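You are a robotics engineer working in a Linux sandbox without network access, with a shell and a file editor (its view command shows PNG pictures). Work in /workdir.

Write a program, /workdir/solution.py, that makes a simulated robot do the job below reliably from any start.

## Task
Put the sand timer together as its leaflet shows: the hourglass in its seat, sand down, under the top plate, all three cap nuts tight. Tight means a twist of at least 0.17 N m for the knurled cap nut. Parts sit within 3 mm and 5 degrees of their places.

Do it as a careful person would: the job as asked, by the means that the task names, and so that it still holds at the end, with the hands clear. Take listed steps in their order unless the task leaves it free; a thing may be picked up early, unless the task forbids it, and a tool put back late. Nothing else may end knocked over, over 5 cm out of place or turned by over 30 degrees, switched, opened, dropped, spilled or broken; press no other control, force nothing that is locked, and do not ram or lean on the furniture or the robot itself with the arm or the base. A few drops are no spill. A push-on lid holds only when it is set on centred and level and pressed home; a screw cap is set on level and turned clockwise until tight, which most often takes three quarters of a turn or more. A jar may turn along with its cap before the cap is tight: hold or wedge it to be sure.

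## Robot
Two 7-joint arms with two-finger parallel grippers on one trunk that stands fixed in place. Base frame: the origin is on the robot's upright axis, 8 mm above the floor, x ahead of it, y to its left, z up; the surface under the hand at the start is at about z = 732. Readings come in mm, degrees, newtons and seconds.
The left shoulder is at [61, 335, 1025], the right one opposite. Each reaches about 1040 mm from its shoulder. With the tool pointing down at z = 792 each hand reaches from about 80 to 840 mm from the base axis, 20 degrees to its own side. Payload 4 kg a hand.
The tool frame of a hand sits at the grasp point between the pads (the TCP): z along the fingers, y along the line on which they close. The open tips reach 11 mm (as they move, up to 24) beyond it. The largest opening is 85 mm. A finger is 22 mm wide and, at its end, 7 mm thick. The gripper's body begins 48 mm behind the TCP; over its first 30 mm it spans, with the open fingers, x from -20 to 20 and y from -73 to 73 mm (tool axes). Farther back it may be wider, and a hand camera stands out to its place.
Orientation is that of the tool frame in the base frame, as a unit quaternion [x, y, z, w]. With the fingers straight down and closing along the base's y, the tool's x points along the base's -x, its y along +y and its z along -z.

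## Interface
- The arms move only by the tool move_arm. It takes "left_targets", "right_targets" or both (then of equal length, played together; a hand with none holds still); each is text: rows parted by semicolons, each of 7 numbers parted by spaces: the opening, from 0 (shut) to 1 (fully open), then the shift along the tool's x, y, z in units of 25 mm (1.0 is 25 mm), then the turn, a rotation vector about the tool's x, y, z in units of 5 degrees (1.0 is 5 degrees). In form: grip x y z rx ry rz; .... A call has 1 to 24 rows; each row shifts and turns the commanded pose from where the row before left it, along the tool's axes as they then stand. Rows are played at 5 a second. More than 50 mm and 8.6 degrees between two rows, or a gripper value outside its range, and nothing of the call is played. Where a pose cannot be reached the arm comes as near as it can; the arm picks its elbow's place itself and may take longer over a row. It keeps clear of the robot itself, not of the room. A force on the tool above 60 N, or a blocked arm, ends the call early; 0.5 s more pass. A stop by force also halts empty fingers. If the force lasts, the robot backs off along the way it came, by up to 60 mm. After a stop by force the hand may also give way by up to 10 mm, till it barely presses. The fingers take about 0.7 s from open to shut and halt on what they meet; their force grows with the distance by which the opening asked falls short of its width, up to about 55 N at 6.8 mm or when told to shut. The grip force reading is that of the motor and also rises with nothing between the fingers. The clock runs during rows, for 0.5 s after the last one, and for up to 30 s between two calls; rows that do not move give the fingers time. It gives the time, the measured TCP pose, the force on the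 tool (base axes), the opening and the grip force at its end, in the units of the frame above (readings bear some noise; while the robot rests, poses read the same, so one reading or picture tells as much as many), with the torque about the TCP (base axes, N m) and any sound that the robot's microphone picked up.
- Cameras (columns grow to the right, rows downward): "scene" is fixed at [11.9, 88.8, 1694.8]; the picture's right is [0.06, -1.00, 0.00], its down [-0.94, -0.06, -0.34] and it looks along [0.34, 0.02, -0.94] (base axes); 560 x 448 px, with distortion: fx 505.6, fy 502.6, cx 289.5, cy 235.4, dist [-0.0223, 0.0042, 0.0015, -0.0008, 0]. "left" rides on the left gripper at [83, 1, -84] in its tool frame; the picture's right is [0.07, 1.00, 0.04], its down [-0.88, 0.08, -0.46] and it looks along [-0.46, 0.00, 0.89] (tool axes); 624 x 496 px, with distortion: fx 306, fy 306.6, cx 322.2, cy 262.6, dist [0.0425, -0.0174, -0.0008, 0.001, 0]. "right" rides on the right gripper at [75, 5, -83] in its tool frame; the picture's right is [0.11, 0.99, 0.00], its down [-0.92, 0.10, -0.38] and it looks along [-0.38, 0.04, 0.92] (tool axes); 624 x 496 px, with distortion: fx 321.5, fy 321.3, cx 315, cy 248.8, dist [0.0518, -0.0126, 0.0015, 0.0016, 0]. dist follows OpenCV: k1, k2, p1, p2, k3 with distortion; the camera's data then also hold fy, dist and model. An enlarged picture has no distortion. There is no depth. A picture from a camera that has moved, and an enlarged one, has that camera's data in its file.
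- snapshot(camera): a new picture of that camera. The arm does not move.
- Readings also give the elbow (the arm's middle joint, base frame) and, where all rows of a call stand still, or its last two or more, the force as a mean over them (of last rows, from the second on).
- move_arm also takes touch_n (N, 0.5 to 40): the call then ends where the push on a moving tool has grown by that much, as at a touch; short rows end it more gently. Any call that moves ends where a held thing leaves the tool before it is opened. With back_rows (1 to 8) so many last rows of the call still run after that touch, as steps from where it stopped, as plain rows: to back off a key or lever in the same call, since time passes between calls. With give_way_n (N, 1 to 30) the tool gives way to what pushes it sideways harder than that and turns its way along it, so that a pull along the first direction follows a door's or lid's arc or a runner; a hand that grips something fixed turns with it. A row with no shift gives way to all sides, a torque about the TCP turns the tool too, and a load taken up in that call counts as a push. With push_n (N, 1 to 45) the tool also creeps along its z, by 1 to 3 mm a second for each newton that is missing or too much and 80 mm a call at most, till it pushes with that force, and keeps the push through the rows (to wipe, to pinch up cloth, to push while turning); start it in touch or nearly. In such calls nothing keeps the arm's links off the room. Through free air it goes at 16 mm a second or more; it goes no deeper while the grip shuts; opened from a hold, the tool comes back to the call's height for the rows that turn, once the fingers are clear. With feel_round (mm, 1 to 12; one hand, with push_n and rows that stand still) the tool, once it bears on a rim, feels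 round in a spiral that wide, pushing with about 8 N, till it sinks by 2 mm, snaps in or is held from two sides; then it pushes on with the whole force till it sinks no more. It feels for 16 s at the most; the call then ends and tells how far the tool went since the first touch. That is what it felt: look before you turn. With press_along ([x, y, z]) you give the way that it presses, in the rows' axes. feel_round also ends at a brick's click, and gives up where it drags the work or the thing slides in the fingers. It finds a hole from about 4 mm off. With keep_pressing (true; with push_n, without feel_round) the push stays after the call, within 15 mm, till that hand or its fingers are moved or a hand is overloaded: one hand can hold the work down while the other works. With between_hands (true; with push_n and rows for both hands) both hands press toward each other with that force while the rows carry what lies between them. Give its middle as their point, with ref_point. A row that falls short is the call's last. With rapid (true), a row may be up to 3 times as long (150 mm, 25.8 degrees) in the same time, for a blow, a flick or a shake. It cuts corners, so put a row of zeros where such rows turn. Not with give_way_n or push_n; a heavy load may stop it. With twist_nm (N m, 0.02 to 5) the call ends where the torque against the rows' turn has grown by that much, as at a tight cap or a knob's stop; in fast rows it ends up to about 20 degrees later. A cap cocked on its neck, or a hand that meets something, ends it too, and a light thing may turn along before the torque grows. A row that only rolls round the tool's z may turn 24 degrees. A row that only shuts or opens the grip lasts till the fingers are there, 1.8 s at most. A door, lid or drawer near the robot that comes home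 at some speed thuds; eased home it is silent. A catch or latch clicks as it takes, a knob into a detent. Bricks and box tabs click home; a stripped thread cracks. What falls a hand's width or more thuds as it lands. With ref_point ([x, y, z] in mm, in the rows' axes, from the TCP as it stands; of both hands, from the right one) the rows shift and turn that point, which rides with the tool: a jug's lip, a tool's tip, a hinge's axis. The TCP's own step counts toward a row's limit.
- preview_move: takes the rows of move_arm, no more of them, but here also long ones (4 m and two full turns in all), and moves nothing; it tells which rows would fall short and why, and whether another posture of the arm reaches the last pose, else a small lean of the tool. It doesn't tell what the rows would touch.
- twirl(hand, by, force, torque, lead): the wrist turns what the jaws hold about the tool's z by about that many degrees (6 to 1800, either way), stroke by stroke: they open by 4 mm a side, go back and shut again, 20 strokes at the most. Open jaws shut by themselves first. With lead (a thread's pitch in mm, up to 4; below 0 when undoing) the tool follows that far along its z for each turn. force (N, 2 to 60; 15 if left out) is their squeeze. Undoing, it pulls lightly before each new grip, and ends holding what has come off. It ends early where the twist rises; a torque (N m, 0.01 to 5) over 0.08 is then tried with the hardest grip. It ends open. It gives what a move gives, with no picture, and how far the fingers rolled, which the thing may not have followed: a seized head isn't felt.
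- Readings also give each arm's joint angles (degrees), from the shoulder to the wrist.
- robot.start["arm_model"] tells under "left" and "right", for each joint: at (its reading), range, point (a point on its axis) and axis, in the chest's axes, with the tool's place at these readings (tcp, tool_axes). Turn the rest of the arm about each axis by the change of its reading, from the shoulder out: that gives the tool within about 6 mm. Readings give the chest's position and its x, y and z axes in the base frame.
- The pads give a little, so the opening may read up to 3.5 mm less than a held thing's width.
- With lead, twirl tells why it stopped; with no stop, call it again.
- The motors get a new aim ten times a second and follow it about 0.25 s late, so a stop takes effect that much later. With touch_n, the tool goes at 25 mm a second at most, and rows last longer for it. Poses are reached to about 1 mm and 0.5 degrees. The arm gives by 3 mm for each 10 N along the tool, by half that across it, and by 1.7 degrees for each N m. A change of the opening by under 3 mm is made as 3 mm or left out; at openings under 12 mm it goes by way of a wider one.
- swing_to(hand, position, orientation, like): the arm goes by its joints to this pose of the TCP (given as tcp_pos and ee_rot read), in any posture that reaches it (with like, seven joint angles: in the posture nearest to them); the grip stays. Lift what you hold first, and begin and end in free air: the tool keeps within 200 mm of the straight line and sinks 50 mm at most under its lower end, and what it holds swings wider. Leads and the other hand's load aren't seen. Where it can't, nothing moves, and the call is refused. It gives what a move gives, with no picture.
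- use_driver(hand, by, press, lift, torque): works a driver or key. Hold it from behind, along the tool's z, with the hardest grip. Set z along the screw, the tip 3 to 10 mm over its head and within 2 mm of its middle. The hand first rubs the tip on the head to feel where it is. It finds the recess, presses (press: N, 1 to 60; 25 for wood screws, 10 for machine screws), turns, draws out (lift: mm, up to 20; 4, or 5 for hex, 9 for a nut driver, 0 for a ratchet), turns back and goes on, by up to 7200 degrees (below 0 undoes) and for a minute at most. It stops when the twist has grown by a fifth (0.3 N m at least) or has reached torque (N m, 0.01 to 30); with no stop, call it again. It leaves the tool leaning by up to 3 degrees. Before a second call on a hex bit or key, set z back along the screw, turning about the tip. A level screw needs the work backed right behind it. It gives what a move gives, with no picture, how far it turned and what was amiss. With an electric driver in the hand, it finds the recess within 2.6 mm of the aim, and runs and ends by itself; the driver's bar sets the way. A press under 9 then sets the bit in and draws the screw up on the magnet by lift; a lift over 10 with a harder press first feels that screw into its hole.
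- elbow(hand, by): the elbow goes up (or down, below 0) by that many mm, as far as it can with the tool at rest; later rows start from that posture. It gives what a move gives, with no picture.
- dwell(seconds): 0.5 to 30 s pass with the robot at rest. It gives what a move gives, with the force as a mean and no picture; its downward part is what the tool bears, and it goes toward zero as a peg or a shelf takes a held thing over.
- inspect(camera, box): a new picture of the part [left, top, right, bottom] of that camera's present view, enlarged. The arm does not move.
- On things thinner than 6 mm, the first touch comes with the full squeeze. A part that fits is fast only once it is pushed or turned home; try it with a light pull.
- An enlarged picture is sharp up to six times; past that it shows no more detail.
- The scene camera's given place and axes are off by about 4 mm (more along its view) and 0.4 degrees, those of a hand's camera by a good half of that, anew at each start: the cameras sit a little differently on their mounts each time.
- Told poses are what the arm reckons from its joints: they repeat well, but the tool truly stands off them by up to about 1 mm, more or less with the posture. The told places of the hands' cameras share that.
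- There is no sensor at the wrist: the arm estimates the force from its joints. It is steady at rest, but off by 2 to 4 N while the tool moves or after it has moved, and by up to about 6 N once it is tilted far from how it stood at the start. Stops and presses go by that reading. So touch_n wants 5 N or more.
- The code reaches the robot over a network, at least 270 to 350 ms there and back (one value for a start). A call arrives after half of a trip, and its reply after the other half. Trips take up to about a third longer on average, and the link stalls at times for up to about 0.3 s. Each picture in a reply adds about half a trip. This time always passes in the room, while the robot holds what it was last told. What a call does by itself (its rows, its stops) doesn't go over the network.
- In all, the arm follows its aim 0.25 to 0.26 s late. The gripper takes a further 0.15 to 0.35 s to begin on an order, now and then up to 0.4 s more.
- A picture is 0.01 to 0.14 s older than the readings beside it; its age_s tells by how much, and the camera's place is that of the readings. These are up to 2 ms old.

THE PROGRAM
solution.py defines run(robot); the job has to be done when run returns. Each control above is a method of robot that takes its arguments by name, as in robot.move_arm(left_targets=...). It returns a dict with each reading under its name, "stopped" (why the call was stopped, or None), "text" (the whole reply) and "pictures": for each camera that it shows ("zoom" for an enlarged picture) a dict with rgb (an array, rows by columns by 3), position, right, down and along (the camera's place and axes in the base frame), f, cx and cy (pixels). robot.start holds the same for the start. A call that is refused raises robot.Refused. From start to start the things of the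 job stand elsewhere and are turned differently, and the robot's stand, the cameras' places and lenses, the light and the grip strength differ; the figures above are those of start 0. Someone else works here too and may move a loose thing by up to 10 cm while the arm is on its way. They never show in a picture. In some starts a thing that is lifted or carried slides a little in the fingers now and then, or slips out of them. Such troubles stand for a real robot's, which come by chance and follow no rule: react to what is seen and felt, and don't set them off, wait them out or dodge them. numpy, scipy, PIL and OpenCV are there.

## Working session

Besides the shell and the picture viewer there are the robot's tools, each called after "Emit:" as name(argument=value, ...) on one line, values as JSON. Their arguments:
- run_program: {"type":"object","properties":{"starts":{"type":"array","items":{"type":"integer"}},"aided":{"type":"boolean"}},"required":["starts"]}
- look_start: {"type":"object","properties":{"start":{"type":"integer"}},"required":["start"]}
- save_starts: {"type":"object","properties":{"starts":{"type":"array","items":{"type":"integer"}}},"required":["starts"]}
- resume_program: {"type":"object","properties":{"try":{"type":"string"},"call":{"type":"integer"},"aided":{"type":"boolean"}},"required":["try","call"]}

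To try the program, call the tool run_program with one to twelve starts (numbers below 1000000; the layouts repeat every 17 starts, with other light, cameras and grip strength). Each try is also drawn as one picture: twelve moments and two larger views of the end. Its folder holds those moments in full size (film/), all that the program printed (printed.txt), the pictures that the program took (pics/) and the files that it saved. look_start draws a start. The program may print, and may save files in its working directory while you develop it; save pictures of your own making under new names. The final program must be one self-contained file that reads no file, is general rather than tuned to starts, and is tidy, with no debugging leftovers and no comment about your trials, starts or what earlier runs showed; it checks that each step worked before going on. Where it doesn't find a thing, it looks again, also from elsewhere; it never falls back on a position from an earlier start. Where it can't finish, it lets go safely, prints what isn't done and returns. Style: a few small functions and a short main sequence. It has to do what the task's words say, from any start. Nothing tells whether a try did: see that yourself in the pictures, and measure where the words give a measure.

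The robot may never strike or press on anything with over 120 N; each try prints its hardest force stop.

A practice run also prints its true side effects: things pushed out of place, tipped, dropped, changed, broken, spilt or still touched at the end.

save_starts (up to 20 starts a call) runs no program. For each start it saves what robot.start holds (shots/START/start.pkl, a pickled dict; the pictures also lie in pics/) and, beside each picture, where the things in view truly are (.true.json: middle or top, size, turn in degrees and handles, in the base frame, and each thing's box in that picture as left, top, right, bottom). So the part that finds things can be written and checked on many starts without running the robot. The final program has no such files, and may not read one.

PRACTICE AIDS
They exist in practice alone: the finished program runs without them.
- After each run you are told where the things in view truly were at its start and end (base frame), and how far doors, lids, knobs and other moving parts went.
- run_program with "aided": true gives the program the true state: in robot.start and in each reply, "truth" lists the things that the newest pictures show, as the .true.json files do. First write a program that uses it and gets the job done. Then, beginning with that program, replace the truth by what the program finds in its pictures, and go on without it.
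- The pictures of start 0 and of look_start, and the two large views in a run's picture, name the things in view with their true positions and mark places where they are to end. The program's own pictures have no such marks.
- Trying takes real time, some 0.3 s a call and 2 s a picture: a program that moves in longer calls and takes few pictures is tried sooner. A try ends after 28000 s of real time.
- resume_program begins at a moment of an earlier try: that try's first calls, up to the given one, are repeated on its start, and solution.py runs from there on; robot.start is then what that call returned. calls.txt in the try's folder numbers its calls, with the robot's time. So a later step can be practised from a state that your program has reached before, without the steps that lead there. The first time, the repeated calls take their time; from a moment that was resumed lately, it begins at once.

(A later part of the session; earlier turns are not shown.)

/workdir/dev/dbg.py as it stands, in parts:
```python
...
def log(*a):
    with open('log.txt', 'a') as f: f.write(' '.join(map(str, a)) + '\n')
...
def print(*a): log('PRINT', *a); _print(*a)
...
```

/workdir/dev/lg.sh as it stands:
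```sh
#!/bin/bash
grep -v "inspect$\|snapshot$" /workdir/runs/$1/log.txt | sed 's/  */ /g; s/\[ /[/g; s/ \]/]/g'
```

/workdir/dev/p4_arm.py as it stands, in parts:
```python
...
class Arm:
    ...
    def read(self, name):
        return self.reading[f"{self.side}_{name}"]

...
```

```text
truly, at the start (base frame, mm): sand timer frame middle [366.0, -62.0, 824.0], turned -69.0 degrees; hourglass middle [486.0, 228.0, 809.0], turned -142.0 degrees; three-armed top plate middle [553.0, 114.0, 748.0], turned 19.0 degrees; knurled cap nut middle [413.0, 285.0, 750.0], turned -174.0 degrees; knurled cap nut middle [380.0, 225.0, 750.0], turned -123.0 degrees; knurled cap nut middle [373.0, 23.0, 750.0], turned -83.0 degrees; yellow video plug middle [529.0, -235.0, 748.0], turned -67.0 degrees; business card box middle [476.0, 462.0, 750.0], turned 19.0 degrees; yellow video lead middle [428.0, -320.0, 744.0]; leaflet middle [736.0, 38.0, 874.0], turned -85.0 degrees; demo reel box middle [317.0, 434.0, 750.0], turned -33.0 degrees; red mailer right inner wall middle [387.0, 525.0, 743.0], turned to 0.0 degrees (shut 90.0, open 0.0); yellow video plug middle [558.0, -377.0, 748.0], turned -103.0 degrees; red mailer right wall top middle [390.0, 559.0, 743.0], turned to 0.0 degrees (shut 90.0, open 0.0); red mailer right back ear middle [482.0, 598.0, 743.0], turned to 0.0 degrees (shut 90.0, open 0.0); red mailer right lid wing middle [574.0, 603.0, 743.0], turned to 0.0 degrees (shut 90.0, open 0.0)
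truly, at the end (base frame, mm): sand timer frame middle [363.0, -59.0, 824.0], turned -71.0 degrees; hourglass middle [363.0, -60.0, 822.0], turned 118.0 degrees; three-armed top plate middle [357.0, -54.0, 892.0], turned 49.0 degrees; knurled cap nut middle [402.0, -46.0, 907.0], turned -143.0 degrees; knurled cap nut middle [332.0, -33.0, 907.0], turned -116.0 degrees; knurled cap nut middle [356.0, -100.0, 907.0], turned -74.0 degrees; red mailer right inner wall middle [387.0, 525.0, 743.0], turned to 0.0 degrees (shut 90.0, open 0.0); red mailer right wall top middle [390.0, 559.0, 743.0], turned to 0.0 degrees (shut 90.0, open 0.0); white sound lead middle [398.0, -471.0, 744.0]; red mailer right outer wall middle [392.0, 595.0, 743.0], turned to -0.0 degrees (shut 90.0, open 0.0); demo reel box middle [317.0, 434.0, 750.0], turned -33.0 degrees; business card box middle [476.0, 462.0, 750.0], turned 19.0 degrees; red mailer right front ear middle [303.0, 609.0, 743.0], turned to -0.0 degrees (shut 90.0, open 0.0); red mailer right back ear middle [482.0, 598.0, 743.0], turned to 0.0 degrees (shut 90.0, open 0.0); white sound plug middle [517.0, -537.0, 747.0], turned -101.0 degrees; white sound plug middle [512.0, -450.0, 747.0], turned -120.0 degrees
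truly, parts that move: red mailer right inner wall turns from 90 (shut) to 0 (open) degrees: 0 at the start, 0 to 0 on the way, 0 at the end; red mailer right wall top turns from 90 (shut) to 0 (open) degrees: 0 at the start, 0 to 0 on the way, 0 at the end; red mailer right back ear turns from 90 (shut) to 0 (open) degrees: 0 at the start, 0 to 0 on the way, 0 at the end; red mailer right lid wing turns from 90 (shut) to 0 (open) degrees: 0 at the start, 0 to 0 on the way, 0 at the end; red mailer right outer wall turns from 90 (shut) to 0 (open) degrees: -0 at the start, -0 to -0 on the way, -0 at the end; red mailer right front ear turns from 90 (shut) to 0 (open) degrees: -0 at the start, -0 to -0 on the way, -0 at the end; red mailer back wall turns from 90 (shut) to 0 (open) degrees: -0 at the start, -0 to -0 on the way, -0 at the end; red mailer lid turns from 90 (shut) to 0 (open) degrees: -0 at the start, -0 to -0 on the way, -0 at the end
The sand timer is assembled.

start 66: the program ran to its end; ended at 1260 s after 399 calls; force stops 0; side effects: none; picture: runs/029_start66/film.png
truly, at the start (base frame, mm): sand timer frame middle [631.0, -173.0, 825.0], turned 2.0 degrees; hourglass middle [575.0, 6.0, 810.0], turned -149.0 degrees; three-armed top plate middle [722.0, 5.0, 750.0], turned -7.0 degrees; knurled cap nut middle [448.0, -139.0, 752.0], turned -96.0 degrees; knurled cap nut middle [610.0, 168.0, 752.0], turned 22.0 degrees; knurled cap nut middle [453.0, -219.0, 752.0], turned 108.0 degrees; demo reel box middle [472.0, 240.0, 767.0], turned 6.0 degrees; yellow video lead middle [540.0, -459.0, 746.0]; yellow video plug middle [622.0, -434.0, 749.0], turned -137.0 degrees; red mailer right front ear middle [563.0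, 355.0, 745.0], turned to -0.0 degrees (shut 90.0, open 0.0); business card box middle [700.0, 256.0, 772.0], turned -48.0 degrees; yellow video plug middle [678.0, -511.0, 749.0], turned -109.0 degrees; red mailer front wall middle [465.0, 430.0, 745.0], turned to 0.0 degrees (shut 90.0, open 0.0)
truly, at the end (base frame, mm): sand timer frame middle [631.0, -173.0, 825.0], turned 0.0 degrees; hourglass middle [630.0, -173.0, 823.0], turned -178.0 degrees; three-armed top plate middle [631.0, -165.0, 892.0], turned 0.0 degrees; knurled cap nut middle [631.0, -132.0, 907.0], turned -15.0 degrees; knurled cap nut middle [666.0, -194.0, 907.0], turned 135.0 degrees; knurled cap nut middle [595.0, -194.0, 907.0], turned -139.0 degrees; red mailer left front ear middle [369.0, 508.0, 745.0], turned to -0.0 degrees (shut 90.0, open 0.0); red mailer front wall middle [465.0, 430.0, 745.0], turned to 0.0 degrees (shut 90.0, open 0.0); red mailer middle [521.0, 502.0, 745.0], turned -38.0 degrees; yellow video lead middle [540.0, -459.0, 746.0]; red mailer back wall middle [578.0, 573.0, 745.0], turned to -0.0 degrees (shut 90.0, open 0.0); white sound lead middle [564.0, -647.0, 746.0]; red mailer right front ear middle [563.0, 355.0, 745.0], turned to -0.0 degrees (shut 90.0, open 0.0); yellow video plug middle [622.0, -434.0, 749.0], turned -137.0 degrees; red mailer right outer wall middle [626.0, 419.0, 745.0], turned to -0.0 degrees (shut 90.0, open 0.0); demo reel box middle [472.0, 240.0, 767.0], turned 6.0 degrees
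truly, parts that move: red mailer right front ear turns from 90 (shut) to 0 (open) degrees: -0 at the start, -0 to -0 on the way, -0 at the end; red mailer front wall turns from 90 (shut) to 0 (open) degrees: 0 at the start, 0 to 0 on the way, 0 at the end; red mailer left front ear turns from 90 (shut) to 0 (open) degrees: -0 at the start, -0 to -0 on the way, -0 at the end; red mailer right outer wall turns from 90 (shut) to 0 (open) degrees: -0 at the start, -0 to -0 on the way, -0 at the end; red mailer left outer wall turns from 90 (shut) to 0 (open) degrees: -0 at the start, -0 to -0 on the way, -0 at the end; red mailer right wall top turns from 90 (shut) to 0 (open) degrees: 0 at the start, 0 to 0 on the way, 0 at the end; red mailer right inner wall turns from 90 (shut) to 0 (open) degrees: 0 at the start, 0 to 0 on the way, 0 at the end; red mailer right back ear turns from 90 (shut) to 0 (open) degrees: 0 at the start, 0 to 0 on the way, 0 at the end
The sand timer is assembled.

start 53: the program ran to its end; ended at 1335 s after 436 calls; force stops 0; side effects: none; picture: runs/029_start53/film.png
truly, at the start (base frame, mm): sand timer frame middle [527.0, -165.0, 807.0], turned 115.0 degrees; hourglass middle [607.0, -18.0, 793.0], turned -67.0 degrees; three-armed top plate middle [514.0, 129.0, 736.0], turned -84.0 degrees; knurled cap nut middle [357.0, -28.0, 738.0], turned 38.0 degrees; knurled cap nut middle [429.0, -11.0, 738.0], turned 24.0 degrees; knurled cap nut middle [417.0, -89.0, 738.0], turned -139.0 degrees; demo reel box middle [405.0, 274.0, 738.0], turned -51.0 degrees; business card box middle [610.0, 321.0, 738.0], turned -59.0 degrees; yellow video plug middle [470.0, -392.0, 736.0], turned -108.0 degrees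; leaflet middle [778.0, -117.0, 863.0], turned -101.0 degrees; yellow video plug middle [441.0, -424.0, 736.0], turned -82.0 degrees; red mailer right lid wing middle [535.0, 443.0, 732.0], turned to 0.0 degrees (shut 90.0, open 0.0); yellow video lead middle [341.0, -396.0, 733.0]; white sound plug middle [436.0, -501.0, 735.0], turned -107.0 degrees; red mailer right back ear middle [465.0, 503.0, 732.0], turned to 0.0 degrees (shut 90.0, open 0.0); red mailer tuck flap middle [676.0, 458.0, 732.0], turned to -0.0 degrees (shut 90.0, open 0.0)
truly, at the end (base frame, mm): sand timer frame middle [523.0, -163.0, 807.0], turned 114.0 degrees; hourglass middle [524.0, -163.0, 805.0], turned -19.0 degrees; three-armed top plate middle [529.0, -168.0, 870.0], turned -126.0 degrees; knurled cap nut middle [554.0, -186.0, 884.0], turned -154.0 degrees; knurled cap nut middle [527.0, -125.0, 884.0], turned 135.0 degrees; knurled cap nut middle [488.0, -179.0, 884.0], turned -5.0 degrees; red mailer right wall top middle [371.0, 538.0, 732.0], turned to 0.0 degrees (shut 90.0, open 0.0); white sound plug middle [436.0, -501.0, 735.0], turned -107.0 degrees; red mailer right inner wall middle [345.0, 514.0, 732.0], turned to 0.0 degrees (shut 90.0, open 0.0); white sound lead middle [361.0, -565.0, 733.0]; red mailer right outer wall middle [397.0, 562.0, 732.0], turned to -0.0 degrees (shut 90.0, open 0.0); red mailer right back ear middle [465.0, 503.0, 732.0], turned to 0.0 degrees (shut 90.0, open 0.0); yellow video plug middle [441.0, -424.0, 736.0], turned -82.0 degrees; yellow video lead middle [341.0, -396.0, 733.0]; yellow video plug middle [470.0, -392.0, 736.0], turned -108.0 degrees; white sound plug middle [516.0, -612.0, 735.0], turned -100.0 degrees
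truly, parts that move: red mailer right lid wing turns from 90 (shut) to 0 (open) degrees: 0 at the start, 0 to 0 on the way, 0 at the end; red mailer right back ear turns from 90 (shut) to 0 (open) degrees: 0 at the start, 0 to 0 on the way, 0 at the end; red mailer tuck flap turns from 90 (shut) to 0 (open) degrees: -0 at the start, -0 to -0 on the way, -0 at the end; red mailer right inner wall turns from 90 (shut) to 0 (open) degrees: 0 at the start, 0 to 0 on the way, 0 at the end; red mailer right wall top turns from 90 (shut) to 0 (open) degrees: 0 at the start, 0 to 0 on the way, 0 at the end; red mailer right outer wall turns from 90 (shut) to 0 (open) degrees: -0 at the start, -0 to -0 on the way, -0 at the end; red mailer back wall turns from 90 (shut) to 0 (open) degrees: -0 at the start, -0 to -0 on the way, -0 at the end; red mailer front wall turns from 90 (shut) to 0 (open) degrees: 0 at the start, 0 to 0 on the way, 0 at the end
Trouble: the hourglass does not go into its place.
The sand timer is assembled.

start 55: the program ran to its end; ended at 1199 s after 391 calls; force stops 0; side effects: none; picture: runs/029_start55/film.png
truly, at the start (base frame, mm): sand timer frame middle [476.0, -211.0, 824.0], turned 153.0 degrees; hourglass middle [369.0, -284.0, 809.0], turned -80.0 degrees; three-armed top plate middle [521.0, 99.0, 745.0], turned -140.0 degrees; knurled cap nut middle [444.0, -87.0, 747.0], turned 44.0 degrees; knurled cap nut middle [559.0, -56.0, 747.0], turned -23.0 degrees; knurled cap nut middle [493.0, -33.0, 747.0], turned -49.0 degrees; demo reel box middle [379.0, 251.0, 746.0], turned -38.0 degrees; business card box middle [510.0, 289.0, 746.0], turned 54.0 degrees; yellow video plug middle [537.0, -407.0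, 744.0], turned -84.0 degrees; yellow video lead middle [423.0, -455.0, 741.0]; yellow video plug middle [545.0, -478.0, 744.0], turned -84.0 degrees; leaflet middle [740.0, -61.0, 871.0], turned -84.0 degrees; white sound plug middle [530.0, -538.0, 743.0], turned -34.0 degrees; red mailer right inner wall middle [368.0, 417.0, 740.0], turned to 0.0 degrees (shut 90.0, open 0.0)
truly, at the end (base frame, mm): sand timer frame middle [476.0, -209.0, 824.0], turned 154.0 degrees; hourglass middle [476.0, -209.0, 822.0], turned -136.0 degrees; three-armed top plate middle [485.0, -208.0, 895.0], turned -86.0 degrees; knurled cap nut middle [519.0, -207.0, 911.0], turned -107.0 degrees; knurled cap nut middle [457.0, -248.0, 911.0], turned 139.0 degrees; knurled cap nut middle [452.0, -174.0, 911.0], turned 145.0 degrees; red mailer right outer wall middle [350.0, 485.0, 740.0], turned to -0.0 degrees (shut 90.0, open 0.0); red mailer right back ear middle [435.0, 517.0, 740.0], turned to 0.0 degrees (shut 90.0, open 0.0); red mailer right wall top middle [359.0, 451.0, 740.0], turned to 0.0 degrees (shut 90.0, open 0.0); yellow video lead middle [423.0, -455.0, 741.0]; red mailer right inner wall middle [368.0, 417.0, 740.0], turned to 0.0 degrees (shut 90.0, open 0.0); red mailer middle [317.0, 614.0, 740.0], turned -75.0 degrees; red mailer right front ear middle [261.0, 471.0, 740.0], turned to -0.0 degrees (shut 90.0, open 0.0); white sound lead middle [441.0, -647.0, 741.0]; white sound plug middle [530.0, -538.0, 743.0], turned -34.0 degrees; yellow video plug middle [545.0, -478.0, 744.0], turned -84.0 degrees
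truly, parts that move: red mailer right inner wall turns from 90 (shut) to 0 (open) degrees: 0 at the start, 0 to 0 on the way, 0 at the end; red mailer right wall top turns from 90 (shut) to 0 (open) degrees: 0 at the start, 0 to 0 on the way, 0 at the end; red mailer right outer wall turns from 90 (shut) to 0 (open) degrees: -0 at the start, -0 to -0 on the way, -0 at the end; red mailer right front ear turns from 90 (shut) to 0 (open) degrees: -0 at the start, -0 to -0 on the way, -0 at the end; red mailer right back ear turns from 90 (shut) to 0 (open) degrees: 0 at the start, 0 to 0 on the way, 0 at the end; red mailer front wall turns from 90 (shut) to 0 (open) degrees: 0 at the start, 0 to 0 on the way, 0 at the end; red mailer back wall turns from 90 (shut) to 0 (open) degrees: -0 at the start, -0 to -0 on the way, -0 at the end; red mailer right lid wing turns from 90 (shut) to 0 (open) degrees: 0 at the start, 0 to 0 on the way, 0 at the end
Trouble: the right arm did not arrive: stopped in row 6 (right hand): the held thing left the tool; the commanded pose is now the measured one.
The sand timer is assembled.

start 57: the program ran to its end; ended at 2414 s after 920 calls; force stops 0; side effects: none; picture: runs/029_start57/film.png
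truly, at the start (base frame, mm): 
truly, at the end (base frame, mm): sand timer frame middle [555.0, -161.0, 833.0], turned 116.0 degrees; hourglass middle [555.0, -161.0, 831.0], turned 171.0 degrees; three-armed top plate middle [562.0, -166.0, 904.0], turned -124.0 degrees; knurled cap nut middle [558.0, -118.0, 920.0], turned 169.0 degrees; knurled cap nut middle [516.0, -180.0, 920.0], turned 34.0 degrees; knurled cap nut middle [591.0, -185.0, 920.0], turned -38.0 degrees; red mailer right inner wall middle [405.0, 529.0, 749.0], turned to 0.0 degrees (shut 90.0, open 0.0); red mailer right wall top middle [433.0, 551.0, 749.0], turned to 0.0 degrees (shut 90.0, open 0.0); red mailer right outer wall middle [460.0, 573.0, 749.0], turned to -0.0 degrees (shut 90.0, open 0.0); white sound lead middle [482.0, -548.0, 750.0]; demo reel box middle [423.0, 369.0, 755.0], turned 6.0 degrees; red mailer right back ear middle [523.0, 508.0, 749.0], turned to 0.0 degrees (shut 90.0, open 0.0); yellow video lead middle [456.0, -336.0, 750.0]; white sound plug middle [581.0, -487.0, 753.0], turned -88.0 degrees; red mailer right lid wing middle [588.0, 443.0, 749.0], turned to 0.0 degrees (shut 90.0, open 0.0); yellow video plug middle [569.0, -384.0, 753.0], turned -106.0 degrees
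truly, parts that move: red mailer right inner wall turns from 90 (shut) to 0 (open) degrees: 0 at the start, 0 to 0 on the way, 0 at the end; red mailer right wall top turns from 90 (shut) to 0 (open) degrees: 0 at the start, 0 to 0 on the way, 0 at the end; red mailer right outer wall turns from 90 (shut) to 0 (open) degrees: -0 at the start, -0 to -0 on the way, -0 at the end; red mailer right back ear turns from 90 (shut) to 0 (open) degrees: 0 at the start, 0 to 0 on the way, 0 at the end; red mailer right lid wing turns from 90 (shut) to 0 (open) degrees: 0 at the start, 0 to 0 on the way, 0 at the end; red mailer back wall turns from 90 (shut) to 0 (open) degrees: -0 at the start, -0 to -0 on the way, -0 at the end; red mailer right front ear turns from 90 (shut) to 0 (open) degrees: -0 at the start, -0 to -0 on the way, -0 at the end; red mailer front wall turns from 90 (shut) to 0 (open) degrees: 0 at the start, 0 to 0 on the way, 0 at the end
Trouble: the left arm did not arrive: stopped in row 7 (left hand): the held thing left the tool; the commanded pose is now the measured one.
Trouble: the cap nut is not where it was expected.
Trouble: the frame is not where it was expected.
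Trouble: the right arm did not arrive: stopped in row 19 (right hand): the held thing left the tool; the commanded pose is now the measured one.
Trouble: the right arm did not arrive: stopped in row 3 (right hand): the held thing left the tool; the commanded pose is now the measured one.
Trouble: the right arm did not arrive: stopped in row 6 (right hand): the held thing left the tool; the commanded pose is now the measured one.
Trouble: the right arm did not arrive: stopped in row 24 (right hand): the held thing left the tool; the commanded pose is now the measured one.
Trouble: the right arm did not arrive: stopped in row 1 (right hand): the held thing left the tool; the commanded pose is now the measured one.
Trouble: it found no way there; nothing moved.
Trouble: the right arm did not arrive: out of reach.
The sand timer is assembled.

start 60: the program ran to its end; ended at 2309 s after 1250 calls; force stops 4, the hardest at 108 N; side effects: none; picture: runs/029_start60/film.png
truly, at the start (base frame, mm): sand timer frame middle [530.0, -42.0, 826.0], turned 66.0 degrees; hourglass middle [392.0, -64.0, 811.0], turned -117.0 degrees; three-armed top plate middle [487.0, 122.0, 750.0], turned -42.0 degrees; knurled cap nut middle [308.0, 70.0, 752.0], turned 132.0 degrees; knurled cap nut middle [330.0, -211.0, 752.0], turned -93.0 degrees; knurled cap nut middle [397.0, -172.0, 752.0], turned 167.0 degrees; demo reel box middle [352.0, 207.0, 751.0], turned 5.0 degrees; business card box middle [466.0, 295.0, 752.0], turned -16.0 degrees; yellow video plug middle [481.0, -411.0, 750.0], turned -108.0 degrees; leaflet middle [728.0, -69.0, 877.0], turned -83.0 degrees; yellow video lead middle [375.0, -465.0, 747.0]
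truly, at the end (base frame, mm): sand timer frame middle [496.0, -205.0, 788.0], turned -170.0 degrees; hourglass middle [496.0, -206.0, 787.0], turned 5.0 degrees; three-armed top plate middle [491.0, -139.0, 774.0], turned 25.0 degrees; knurled cap nut middle [308.0, 70.0, 752.0], turned 132.0 degrees; knurled cap nut middle [516.0, -122.0, 755.0], turned 124.0 degrees; knurled cap nut middle [528.0, -328.0, 752.0], turned -164.0 degrees; yellow video lead middle [375.0, -465.0, 747.0]; red mailer front wall middle [332.0, 521.0, 745.0], turned to 0.0 degrees (shut 90.0, open 0.0); red mailer middle [406.0, 573.0, 745.0], turned -54.0 degrees; white sound lead middle [377.0, -606.0, 746.0]; red mailer right front ear middle [405.0, 421.0, 745.0], turned to -0.0 degrees (shut 90.0, open 0.0); yellow video plug middle [496.0, -561.0, 750.0], turned -120.0 degrees; white sound plug middle [447.0, -627.0, 750.0], turned -149.0 degrees; red mailer right outer wall middle [483.0, 465.0, 745.0], turned to -0.0 degrees (shut 90.0, open 0.0); yellow video plug middle [481.0, -411.0, 750.0], turned -108.0 degrees; red mailer back wall middle [480.0, 626.0, 745.0], turned to -0.0 degrees (shut 90.0, open 0.0)
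truly, parts that move: red mailer right front ear turns from 90 (shut) to 0 (open) degrees: -0 at the start, -0 to -0 on the way, -0 at the end; red mailer right inner wall turns from 90 (shut) to 0 (open) degrees: 0 at the start, 0 to 0 on the way, 0 at the end; red mailer right wall top turns from 90 (shut) to 0 (open) degrees: 0 at the start, 0 to 0 on the way, 0 at the end; red mailer right outer wall turns from 90 (shut) to 0 (open) degrees: -0 at the start, -0 to -0 on the way, -0 at the end; red mailer front wall turns from 90 (shut) to 0 (open) degrees: 0 at the start, 0 to 0 on the way, 0 at the end; red mailer back wall turns from 90 (shut) to 0 (open) degrees: -0 at the start, -0 to -0 on the way, -0 at the end; red mailer right back ear turns from 90 (shut) to 0 (open) degrees: 0 at the start, 0 to 0 on the way, 0 at the end; red mailer lid turns from 90 (shut) to 0 (open) degrees: -0 at the start, -0 to -0 on the way, -0 at the end
Trouble: the top plate is not where it was expected.
Trouble: the frame is not where it was expected.
Trouble: the right arm did not arrive: stopped in row 14 (right hand): the force on the tool passed its limit at 71 N (the readings are from after the stop); the commanded pose is now the measured one.
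Trouble: the right arm did not arrive: stopped in row 5 (right hand): the force on the tool passed its limit at 108 N (the readings are from after the stop); the commanded pose is now the measured one.
Trouble: the right arm did not arrive: stopped in row 5 (right hand): the force on the tool passed its limit at 84 N (the readings are from after the stop); the commanded pose is now the measured one.
Trouble: the right arm did not arrive: stopped in row 10 (right hand): the force on the tool passed its limit at 79 N (the readings are from after the stop); the commanded pose is now the measured one.
Trouble: the right hand met something on its way.
Trouble: the frame was not found.
Trouble: the frame was not found.
Trouble: the frame was not found.
Trouble: the frame was not found.
Trouble: the frame was not found.
Trouble: the frame was not found.
Trouble: the frame was not found.
Trouble: the frame was not found.
Trouble: the frame was not found.
Trouble: the frame was not found.
Trouble: the frame was not found.
Trouble: the frame was not found.
Trouble: the frame was not found.
Trouble: the frame was not found.
Trouble: the frame was not found.
Trouble: the frame was not found.
Trouble: the frame was not found.
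Trouble: the frame was not found.
Not done: fitting the cap nut, cap nut.

start 62: the program ran to its end; ended at 1354 s after 460 calls; force stops 0; side effects: none; picture: runs/029_start62/film.png
truly, at the start (base frame, mm): sand timer frame middle [351.0, 83.0, 816.0], turned 9.0 degrees; hourglass middle [377.0, 218.0, 801.0], turned -119.0 degrees; three-armed top plate middle [479.0, 71.0, 740.0], turned -147.0 degrees; knurled cap nut middle [245.0, 238.0, 742.0], turned -33.0 degrees; knurled cap nut middle [464.0, -51.0, 742.0], turned -4.0 degrees; knurled cap nut middle [327.0, -20.0, 742.0], turned -103.0 degrees; business card box middle [457.0, 419.0, 742.0], turned 15.0 degrees; leaflet middle [678.0, 157.0, 866.0], turned -88.0 degrees; yellow video plug middle [486.0, -253.0, 739.0], turned -122.0 degrees; yellow video plug middle [455.0, -277.0, 739.0], turned -65.0 degrees; yellow video lead middle [359.0, -248.0, 736.0]; red mailer right inner wall middle [444.0, 618.0, 735.0], turned to 0.0 degrees (shut 90.0, open 0.0); red mailer right wall top middle [421.0, 644.0, 735.0], turned to 0.0 degrees (shut 90.0, open 0.0); red mailer right front ear middle [324.0, 618.0, 735.0], turned to -0.0 degrees (shut 90.0, open 0.0); white sound plug middle [448.0, -424.0, 739.0], turned -111.0 degrees; red mailer right outer wall middle [398.0, 670.0, 735.0], turned to -0.0 degrees (shut 90.0, open 0.0)
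truly, at the end (base frame, mm): sand timer frame middle [351.0, 87.0, 816.0], turned 6.0 degrees; hourglass middle [352.0, 87.0, 814.0], turned -120.0 degrees; three-armed top plate middle [359.0, 84.0, 883.0], turned -114.0 degrees; knurled cap nut middle [318.0, 63.0, 898.0], turned 150.0 degrees; knurled cap nut middle [347.0, 128.0, 898.0], turned -51.0 degrees; knurled cap nut middle [389.0, 71.0, 898.0], turned 136.0 degrees; white sound lead middle [352.0, -457.0, 736.0]; demo reel box middle [288.0, 473.0, 742.0], turned 65.0 degrees; white sound plug middle [491.0, -513.0, 739.0], turned -111.0 degrees; business card box middle [457.0, 419.0, 742.0], turned 15.0 degrees; white sound plug middle [448.0, -424.0, 739.0], turned -111.0 degrees; yellow video plug middle [455.0, -277.0, 739.0], turned -65.0 degrees; yellow video lead middle [359.0, -248.0, 736.0]; yellow video plug middle [486.0, -253.0, 739.0], turned -122.0 degrees
truly, parts that move: red mailer right inner wall turns from 90 (shut) to 0 (open) degrees: 0 at the start, 0 to 0 on the way, 0 at the end; red mailer right wall top turns from 90 (shut) to 0 (open) degrees: 0 at the start, 0 to 0 on the way, 0 at the end; red mailer right front ear turns from 90 (shut) to 0 (open) degrees: -0 at the start, -0 to -0 on the way, -0 at the end; red mailer right outer wall turns from 90 (shut) to 0 (open) degrees: -0 at the start, -0 to -0 on the way, -0 at the end; red mailer right back ear turns from 90 (shut) to 0 (open) degrees: 0 at the start, 0 to 0 on the way, 0 at the end
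Trouble: the left arm did not arrive: stopped in row 6 (left hand): the held thing left the tool; the commanded pose is now the measured one.
Trouble: the hourglass is not where it was expected.
Trouble: the left arm did not arrive: stopped in row 5 (left hand): the held thing left the tool; the commanded pose is now the measured one.
The sand timer is assembled.

start 56: the program ran to its end; ended at 1469 s after 542 calls; force stops 0; side effects: none; picture: runs/029_start56/film.png
truly, at the start (base frame, mm): sand timer frame middle [442.0, -185.0, 826.0], turned 82.0 degrees; hourglass middle [541.0, -360.0, 812.0], turned 41.0 degrees; three-armed top plate middle [449.0, -30.0, 754.0], turned -29.0 degrees; knurled cap nut middle [291.0, -196.0, 756.0], turned -106.0 degrees; knurled cap nut middle [334.0, -176.0, 756.0], turned 86.0 degrees; knurled cap nut middle [415.0, -323.0, 756.0], turned 12.0 degrees; business card box middle [458.0, 142.0, 778.0], turned -52.0 degrees; demo reel box middle [399.0, 245.0, 756.0], turned 55.0 degrees; yellow video plug middle [463.0, -495.0, 754.0], turned -109.0 degrees; yellow video lead middle [351.0, -511.0, 751.0]; yellow video plug middle [465.0, -593.0, 754.0], turned -116.0 degrees; red mailer right inner wall middle [434.0, 331.0, 750.0], turned to 0.0 degrees (shut 90.0, open 0.0); leaflet middle [690.0, -178.0, 881.0], turned -94.0 degrees; red mailer right wall top middle [435.0, 366.0, 750.0], turned to 0.0 degrees (shut 90.0, open 0.0); white sound plug middle [414.0, -690.0, 753.0], turned -110.0 degrees
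truly, at the end (base frame, mm): sand timer frame middle [438.0, -183.0, 826.0], turned 74.0 degrees; hourglass middle [437.0, -183.0, 824.0], turned 39.0 degrees; three-armed top plate middle [439.0, -190.0, 890.0], turned -166.0 degrees; knurled cap nut middle [465.0, -155.0, 905.0], turned 148.0 degrees; knurled cap nut middle [400.0, -172.0, 905.0], turned 87.0 degrees; knurled cap nut middle [447.0, -220.0, 905.0], turned 10.0 degrees; yellow video lead middle [351.0, -511.0, 751.0]; red mailer front wall middle [349.0, 537.0, 750.0], turned to 0.0 degrees (shut 90.0, open 0.0); red mailer middle [440.0, 534.0, 750.0], turned -92.0 degrees; yellow video plug middle [463.0, -495.0, 754.0], turned -109.0 degrees; yellow video plug middle [465.0, -593.0, 754.0], turned -116.0 degrees; red mailer right front ear middle [347.0, 413.0, 750.0], turned to -0.0 degrees (shut 90.0, open 0.0); red mailer right outer wall middle [436.0, 401.0, 750.0], turned to -0.0 degrees (shut 90.0, open 0.0); red mailer back wall middle [531.0, 531.0, 750.0], turned to -0.0 degrees (shut 90.0, open 0.0); red mailer right wall top middle [435.0, 366.0, 750.0], turned to 0.0 degrees (shut 90.0, open 0.0); white sound plug middle [414.0, -690.0, 753.0], turned -110.0 degrees
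truly, parts that move: red mailer right inner wall turns from 90 (shut) to 0 (open) degrees: 0 at the start, 0 to 0 on the way, 0 at the end; red mailer right wall top turns from 90 (shut) to 0 (open) degrees: 0 at the start, 0 to 0 on the way, 0 at the end; red mailer right outer wall turns from 90 (shut) to 0 (open) degrees: -0 at the start, -0 to -0 on the way, -0 at the end; red mailer right back ear turns from 90 (shut) to 0 (open) degrees: 0 at the start, 0 to 0 on the way, 0 at the end; red mailer right front ear turns from 90 (shut) to 0 (open) degrees: -0 at the start, -0 to -0 on the way, -0 at the end; red mailer right lid wing turns from 90 (shut) to 0 (open) degrees: 0 at the start, 0 to 0 on the way, 0 at the end; red mailer front wall turns from 90 (shut) to 0 (open) degrees: 0 at the start, 0 to 0 on the way, 0 at the end; red mailer back wall turns from 90 (shut) to 0 (open) degrees: -0 at the start, -0 to -0 on the way, -0 at the end
Trouble: the hourglass is not where it was expected.
Trouble: the hourglass is not where it was expected.
Trouble: the right arm did not arrive: stopped in row 4 (right hand): the held thing left the tool; the commanded pose is now the measured one.
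Trouble: the top plate is not where it was expected.
The sand timer is assembled.

start 58: the program ran to its end; ended at 1180 s after 369 calls; force stops 0; side effects: none; picture: runs/029_start58/film.png
truly, at the start (base frame, mm): sand timer frame middle [515.0, -144.0, 829.0], turned 101.0 degrees; hourglass middle [315.0, -240.0, 813.0], turned 178.0 degrees; three-armed top plate middle [399.0, 62.0, 749.0], turned -156.0 degrees; knurled cap nut middle [330.0, -183.0, 751.0], turned -176.0 degrees; knurled cap nut middle [360.0, 168.0, 751.0], turned 45.0 degrees; knurled cap nut middle [428.0, -238.0, 751.0], turned 23.0 degrees; business card box middle [544.0, 290.0, 750.0], turned 58.0 degrees; leaflet middle [761.0, 33.0, 875.0], turned -99.0 degrees; demo reel box middle [392.0, 283.0, 750.0], turned -36.0 degrees; yellow video plug middle [496.0, -362.0, 748.0], turned -60.0 degrees; yellow video lead middle [383.0, -448.0, 745.0]; yellow video plug middle [499.0, -497.0, 748.0], turned -77.0 degrees; red mailer right lid wing middle [475.0, 453.0, 743.0], turned to 0.0 degrees (shut 90.0, open 0.0)
truly, at the end (base frame, mm): sand timer frame middle [512.0, -141.0, 829.0], turned 93.0 degrees; hourglass middle [512.0, -141.0, 827.0], turned 178.0 degrees; three-armed top plate middle [517.0, -148.0, 901.0], turned -147.0 degrees; knurled cap nut middle [536.0, -178.0, 917.0], turned -56.0 degrees; knurled cap nut middle [532.0, -102.0, 917.0], turned 72.0 degrees; knurled cap nut middle [469.0, -143.0, 917.0], turned 45.0 degrees; red mailer right back ear middle [393.0, 494.0, 743.0], turned to 0.0 degrees (shut 90.0, open 0.0); yellow video lead middle [383.0, -448.0, 745.0]; red mailer right outer wall middle [313.0,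 535.0, 743.0], turned to -0.0 degrees (shut 90.0, open 0.0); white sound lead middle [416.0, -599.0, 745.0]; red mailer right wall top middle [293.0, 505.0, 743.0], turned to 0.0 degrees (shut 90.0, open 0.0); yellow video plug middle [499.0, -497.0, 748.0], turned -77.0 degrees; red mailer right inner wall middle [275.0, 476.0, 743.0], turned to 0.0 degrees (shut 90.0, open 0.0); red mailer right lid wing middle [475.0, 453.0, 743.0], turned to 0.0 degrees (shut 90.0, open 0.0); white sound plug middle [499.0, -581.0, 747.0], turned -118.0 degrees; red mailer middle [385.0, 647.0, 743.0], turned -123.0 degrees
truly, parts that move: red mailer right lid wing turns from 90 (shut) to 0 (open) degrees: 0 at the start, 0 to 0 on the way, 0 at the end; red mailer tuck flap turns from 90 (shut) to 0 (open) degrees: -0 at the start, -0 to -0 on the way, -0 at the end; red mailer lid turns from 90 (shut) to 0 (open) degrees: -0 at the start, -0 to -0 on the way, -0 at the end; red mailer right back ear turns from 90 (shut) to 0 (open) degrees: 0 at the start, 0 to 0 on the way, 0 at the end; red mailer right inner wall turns from 90 (shut) to 0 (open) degrees: 0 at the start, 0 to 0 on the way, 0 at the end; red mailer right outer wall turns from 90 (shut) to 0 (open) degrees: -0 at the start, -0 to -0 on the way, -0 at the end; red mailer right wall top turns from 90 (shut) to 0 (open) degrees: 0 at the start, 0 to 0 on the way, 0 at the end; red mailer back wall turns from 90 (shut) to 0 (open) degrees: -0 at the start, -0 to -0 on the way, -0 at the end
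The sand timer is assembled.
```

```bash
cd /workdir; dev/lg.sh 029_start60 | grep -v "ERR\|preview" | grep -B14 -A34 -m1 "frame is not where" | cut -c1-175
```

```text
 FIT cap nut held 1 q1.00 d [0.2 -0.74 0.] [0. 0. 0.] at [-0.34 -0.19 26.8] -144.6 s1.026
242 assemble>put_nut>mount>sunk>creep r t651 [495.4, -29.3, 951.8] h35.5 l0.6 F [-0.4, 0.6, 2.4] w 21.2 44.8 q7 -3.2 ez 1374.1
243 assemble>put_nut>mount>sunk>creep r t653 [495.4, -29.4, 945.1] h35.5 l0.6 F [0.3, 1.1, 1.2] w 21.2 44.7 q7 -3.3 ez 1372.1
244 assemble>put_nut>mount>sunk>feel r t656 [495.8, -29.0, 934.7] h35.5 l0.6 F [-0.5, 0.3, 0.9] w 21.2 45.3 q7 -3.4 ez 1369.9 stopped in row 12 (right hand): TOUCH 
 FEEL [0.22 0.03 10.8] [0.16 0.17 -0.07]
245 assemble>put_nut>mount>look r t658 [492.3, -25.5, 958.1] h35.5 l0.4 F [-1.2, -0.5, -0.2] w 21.2 45.2 q7 -4.2 ez 1375.0
 FIT frame 1 q1.00 d [0.34 0.11 0.] [0. 0. 0.01] at [529.97 -43.1 744.5] 34.2 s1.026
 FIT cap nut held 1 q1.00 d [0.31 0.01 0.] [0. 0. 0.] at [-0.65 -0.18 27.] -144.6 s1.026
248 assemble>put_nut>mount>sunk>creep r t660 [493.3, -25.4, 952.1] h35.5 l0.2 F [0.7, -0.7, 0.6] w 21.2 44.7 q7 -3.8 ez 1371.9
249 assemble>put_nut>mount>sunk>creep r t662 [493.6, -24.9, 945.7] h35.5 l0.3 F [-0.7, -0.3, 1.7] w 21.2 44.4 q7 -3.9 ez 1370.8
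250 assemble>put_nut>mount>sunk>feel r t665 [493.4, -24.6, 933.0] h35.5 l0.3 F [-1.5, 1.4, 1.4] w 21.2 44.3 q7 -3.9 ez 1367.9 stopped in row 14 (right hand): TOUCH 
 FEEL [0.14 -0.43 12.7] [0.27 -0.16 -0.06]
251 assemble>put_nut>mount>look r t667 [493.5, -25.6, 958.6] h35.4 l0.5 F [0.4, -0.1, -3.9] w 21.2 45.1 q7 -3.9 ez 1374.9
 FIT frame 1 q0.46 d [0.75 -0.71 0.] [0. 0. -1.69] at [530.99 -43.26 744.5] 32.5 s1.026
PRINT Trouble: the frame is not where it was expected.
254 withdraw>make_safe>set_down>travel r t671 [407.2, -13.1, 931.2] h42.9 l3.3 F [-0.2, -0.7, -0.9] w 21.6 44.9 q7 -6.8 ez 1401.8 stops so far: 1, the hardest at 71 N stopped 
PRINT Trouble: the right arm did not arrive: stopped in row 14 (right hand): the force on the tool passed its limit at 71 N (the readings are from after the stop); the command
256 withdraw>make_safe>set_down>travel r t674 [405.9, -7.2, 928.3] h43.2 l5.4 F [0.9, 0.1, -1.7] w 21.6 44.9 q7 -10.0 ez 1404.0 stops so far: 2, the hardest at 108 N stopped i
PRINT Trouble: the right arm did not arrive: stopped in row 5 (right hand): the force on the tool passed its limit at 108 N (the readings are from after the stop); the command
258 withdraw>make_safe>set_down>travel r t676 [405.7, 4.7, 918.9] h43.5 l8.3 F [0.4, 0.6, 0.5] w 21.6 44.5 q7 -13.3 ez 1404.0 stops so far: 3, the hardest at 108 N stopped in 
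PRINT Trouble: the right arm did not arrive: stopped in row 5 (right hand): the force on the tool passed its limit at 84 N (the readings are from after the stop); the commande
260 withdraw>make_safe>set_down>travel r t679 [394.0, 38.7, 873.7] h46.6 l4.4 F [-1.0, -0.2, 0.2] w 21.6 45.0 q7 -15.0 ez 1376.0 stops so far: 4, the hardest at 108 N stopped 
PRINT Trouble: the right arm did not arrive: stopped in row 10 (right hand): the force on the tool passed its limit at 79 N (the readings are from after the stop); the command
262 withdraw>make_safe>set_down>travel r t685 [477.9, -185.8, 835.1] h19.1 l1.1 F [-1.2, 1.4, 1.3] w 21.6 44.6 q7 -4.5 ez 1378.9 stops so far: 4, the hardest at 108 N
263 withdraw>make_safe>set_down>travel r t687 [490.7, -218.8, 810.8] h15.2 l0.6 F [-0.7, 0.7, 0.4] w 21.6 44.4 q7 -2.3 ez 1366.1 stops so far: 4, the hardest at 108 N
264 withdraw>make_safe>set_down>creep r t689 [491.1, -220.4, 797.0] h14.9 l1.2 F [-1.0, 0.9, 1.3] w 21.6 44.6 q7 -2.9 ez 1359.9 stops so far: 4, the hardest at 108 N stopped i
PRINT Trouble: the right hand met something on its way.
266 withdraw>make_safe>set_down>travel r t692 [530.1, -259.9, 809.3] h9.1 l-0.1 F [-1.3, 1.7, -0.4] w 21.6 44.7 q7 -1.4 ez 1351.0 stops so far: 4, the hardest at 108 N
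267 withdraw>make_safe>set_down>creep r t694 [530.3, -260.1, 791.2] h9.1 l0.1 F [-0.1, -0.6, 1.1] w 21.6 44.7 q7 -1.1 ez 1342.9 stops so far: 4, the hardest at 108 N
268 withdraw>make_safe>set_down>feel r t698 [530.9, -259.8, 770.3] h9.1 l0.1 F [0.2, -0.1, 1.7] w 21.6 44.3 q7 -1.2 ez 1332.0 stops so far: 4, the hardest at 108 N stopped in 
 FEEL [0.31 -0.22 21.2] [0.11 -0.33 0.11]
269 withdraw>make_safe>set_down>let_go>jaws r t700 [530.8, -259.8, 770.2] h9.1 l0.1 F [0.2, -0.1, 0.9] w 33.2 0.1 q7 -1.2 ez 1332.0 stops so far: 4, the hardest at 108 N
271 withdraw>make_safe>set_down>let_go r t703 [530.0, -259.4, 851.6] h9.1 l0.3 F [0.4, 0.1, 0.7] w 33.2 0.6 q7 -1.0 ez 1369.9 stops so far: 4, the hardest at 108 N
272 withdraw>make_safe>let_go>jaws l t705 [380.3, 519.6, 1079.4] h59.7 l0.1 F [1.8, 3.0, -0.9] w 31.2 0.1 q7 -27.4 ez 1441.1 stops so far: 4, the hardest at 108 N
274 withdraw>make_safe>let_go l t706 [380.3, 519.7, 1079.4] h59.7 l0.1 F [1.7, 3.1, -0.8] w 31.2 0.1 q7 -27.4 ez 1441.1 stops so far: 4, the hardest at 108 N
275 withdraw>park r t708 [529.2, -260.2, 988.8] h9.1 l0.1 F [0.1, 0.1, 0.4] w 33.2 0.0 q7 -0.4 ez 1406.1 stops so far: 4, the hardest at 108 N
277 withdraw>park r t711 [378.6, -520.6, 1080.1] h-59.7 l0.1 F [0.5, 0.1, 0.0] w 33.2 0.1 q7 -25.2 ez 1440.9 stops so far: 4, the hardest at 108 N
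278 withdraw>park>swing r t713 [380.1, -520.2, 1079.2] h-60.0 l0.1 F [0.0, 0.8, 0.0] w 33.2 0.0 q7 -28.0 ez 1441.1 stops so far: 4, the hardest at 108 N
279 assemble>survey>travel l t717 [360.0, 319.9, 1074.6] h89.7 l0.2 F [1.3, 2.6, -2.5] w 85.2 0.1 q7 -91.5 ez 1445.9 stops so far: 4, the hardest at 108 N
281 assemble>survey>travel l t720 [339.5, 119.7, 1074.6] h74.9 l0.1 F [2.6, 1.4, 0.2] w 85.2 0.1 q7 -114.7 ez 1442.9 stops so far: 4, the hardest at 108 N
283 assemble>survey>travel l t722 [559.7, 119.5, 1073.3] h74.9 l-0.0 F [0.4, 1.9, -2.3] w 85.2 0.1 q7 -103.5 ez 1373.9 stops so far: 4, the hardest at 108 N
285 assemble>survey>travel l t726 [580.1, 317.7, 1074.1] h89.8 l0.2 F [-0.3, 1.5, -1.2] w 85.2 0.1 q7 -95.4 ez 1389.0 stops so far: 4, the hardest at 108 N
287 assemble>survey>make_way>park l t728 [579.7, 318.7, 1073.9] h89.8 l0.1 F [-0.4, 1.9, -1.5] w 85.2 0.1 q7 -95.3 ez 1390.1 stops so far: 4, the hardest at 108 N
289 assemble>survey>make_way>park l t731 [379.9, 519.7, 1080.6] h60.0 l0.0 F [0.9, 1.1, -1.4] w 85.2 0.1 q7 -30.6 ez 1441.0 stops so far: 4, the hardest at 108 N
290 assemble>survey>make_way>park>swing l t733 [379.9, 520.1, 1080.0] h59.9 l0.1 F [0.8, 1.3, -1.7] w 85.2 0.0 q7 -28.3 ez 1441.1 stops so far: 4, the hardest at 108 N
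291 assemble>survey>travel r t736 [360.6, -320.2, 1074.9] h-90.2 l-0.0 F [-1.2, -0.1, 0.3] w 84.8 0.1 q7 -91.5 ez 1445.0 stops so far: 4, the hardest at 108 N
293 assemble>survey>travel r t739 [340.1, -119.3, 1075.0] h-75.1 l0.1 F [-0.1, -1.7, 1.2] w 84.8 0.0 q7 -115.3 ez 1443.0 stops so far: 4, the hardest at 108 N
295 assemble>survey>travel r t743 [560.3, -119.1, 1075.8] h-75.0 l0.0 F [-0.4, -0.4, 0.3] w 84.8 0.0 q7 -104.9 ez 1373.0 stops so far: 4, the hardest at 108 N
297 assemble>survey>travel r t746 [580.7, -319.2, 1074.9] h-90.0 l0.0 F [-0.1, 0.9, 0.9] w 84.8 0.0 q7 -96.5 ez 1389.0 stops so far: 4, the hardest at 108 N
```

```bash
cd /workdir; cat > dev/feels.py <<'EOF'
import glob,re,sys
for kind in ('put_nut','put_hourglass','put_plate'):
    print(kind)
    out=[]
    for f in sorted(sum([glob.glob('/workdir/runs/%s*/log.txt'%a) for a in sys.argv[1:]],[])):
        L=open(f).read().split('\n'); cur=[]; res=[]
        for i,l in enumerate(L):
            if kind+'>mount>sunk>feel' in l:
                v=[float(x) for x in re.findall(r'-?\d+\.\d*',L[i+1])]
                cur.append('%.1f'%(v[2]-11))
            elif cur and ('let_go' in l or 'PRINT' in l): res.append('/'.join(cur)+('!' if 'PRINT' in l else '')); cur=[]
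        out.append(f.split('/')[3].split('start')[1]+': '+' '.join(res))
    print(' | '.join(out))
EOF
python3 dev/feels.py 020 023 025 026 027 029
```

```text
put_nut
36: -0.2/2.7 -0.3/2.2 -0.2/2.7 | 37: 0.2/3.1 0.3/2.7 0.3/2.6 | 38:  | 39: -0.1/3.7 -0.2/3.7 -0.5/4.1 | 40: 0.1/2.3 0.0/2.4 0.1/2.5 | 41: -0.3/3.8 -0.4/3.6 0.2/3.7 | 42: 0.0/2.9 0.0/2.6 -0.2/3.2 | 43:  | 44: 0.4/3.7 -0.2/3.8 0.2/3.8 | 45: -0.1/3.4 0.1/2.9 -12.7! | 46: -0.1/3.4 -0.1/3.5 0.2/3.3 | 50: 0.0/2.5 0.2/2.5 0.0/2.4 | 38: -0.3/3.8 -0.2! -0.3/3.7 -0.2! -0.3/4.0 | 10:  | 2: -0.1/3.1 0.4/2.7 | 5:  | 7: 0.0/3.7 0.0/4.1 0.2/3.7 | 10: -5.6! -4.9! -5.7! -4.3! -4.6! -4.4! -4.3! -4.5! -4.5! | 12:  | 14: -0.5/2.6 -0.2/2.3 0.0/2.4 | 5: -0.2/3.6 -0.6/4.2 | 10:  | 12:  | 4:  | 9:  | 48: 1.8/2.5 0.1/2.6 1.8/2.7 | 51: 0.5/3.8 0.2/3.9 0.3/4.0 | 52: -0.4/3.0 -0.4/3.3 -0.4/3.4 | 53: -0.4/2.8 -0.6/2.8 0.1/2.5 | 55: 0.2/3.8 0.0/3.9 -0.5/3.9 | 56: -0.3/3.7 0.0/3.7 -0.2/3.5 | 57: -0.3/2.5 -5.9/0.9/-1.6/0.8/-1.7/0.9! 0.0/2.5 -0.5/2.5 | 58: -0.4/3.8 -0.4/4.0 0.5/3.8 | 60: -0.2/2.1 -0.2/1.7! | 62: -0.2/3.2 0.1/3.0 -2.2/3.6 | 64: 1.3/2.3 -0.2/2.8 0.2/2.5 | 66: 0.8/3.3 0.5/3.5 -0.3/3.7
put_hourglass
36: 4.6/0.0/0.4/0.4! -0.1/4.9 | 37: -0.4/5.0 | 38:  | 39: -0.2/5.1 | 40: -0.2/5.0 | 41: -0.7/5.4 | 42: -0.2/5.1 | 43: 0.4/0.6/1.3/1.9/2.0/7.2 | 44: 0.0/4.8 | 45: -0.3/5.0 | 46: -0.2/5.1 | 50: -0.5/4.2 | 38: 4.9 | 10: 4.7 | 2: 4.6 | 5: 4.4 | 7: 5.0 | 10: 4.8 | 12:  | 14: 5.3 | 5:  | 10: 4.6 | 12: 4.8 | 4: 4.4 | 9: 4.7 | 48: 5.5 | 51: 5.3 | 52: -3.2/-2.4/-1.6/-1.3/3.7 | 53: -3.0/-2.3/-1.6/-1.2/-1.2/-0.7/-0.4! 4.7 | 55: 3.9 | 56: 4.4 | 57: 5.1 | 58: 4.8 | 60: 5.1 | 62:  | 64: 4.2 | 66: 5.0
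put_plate
36: 19.9 | 37: 19.7 | 38:  | 39: 18.9 | 40: 21.1 | 41: 21.4 | 42: 20.6 | 43:  | 44: 19.9 | 45: 20.3 | 46: 20.8 | 50: 18.7 | 38: 20.1 | 10: 19.8 | 2: 18.2 | 5: 19.3 | 7: 21.7 | 10: 19.4 | 12:  | 14: 21.8 | 5: 19.2 | 10: 19.8 | 12: 21.2 | 4: 19.8 | 9: 20.2 | 48: 23.0 | 51: 20.5 | 52: 18.9 | 53: 19.3 | 55: 21.2 | 56: 19.4 | 57: 21.1 | 58: 21.6 | 60: 20.4 | 62: 19.7 | 64: 20.6 | 66: 20.0
```

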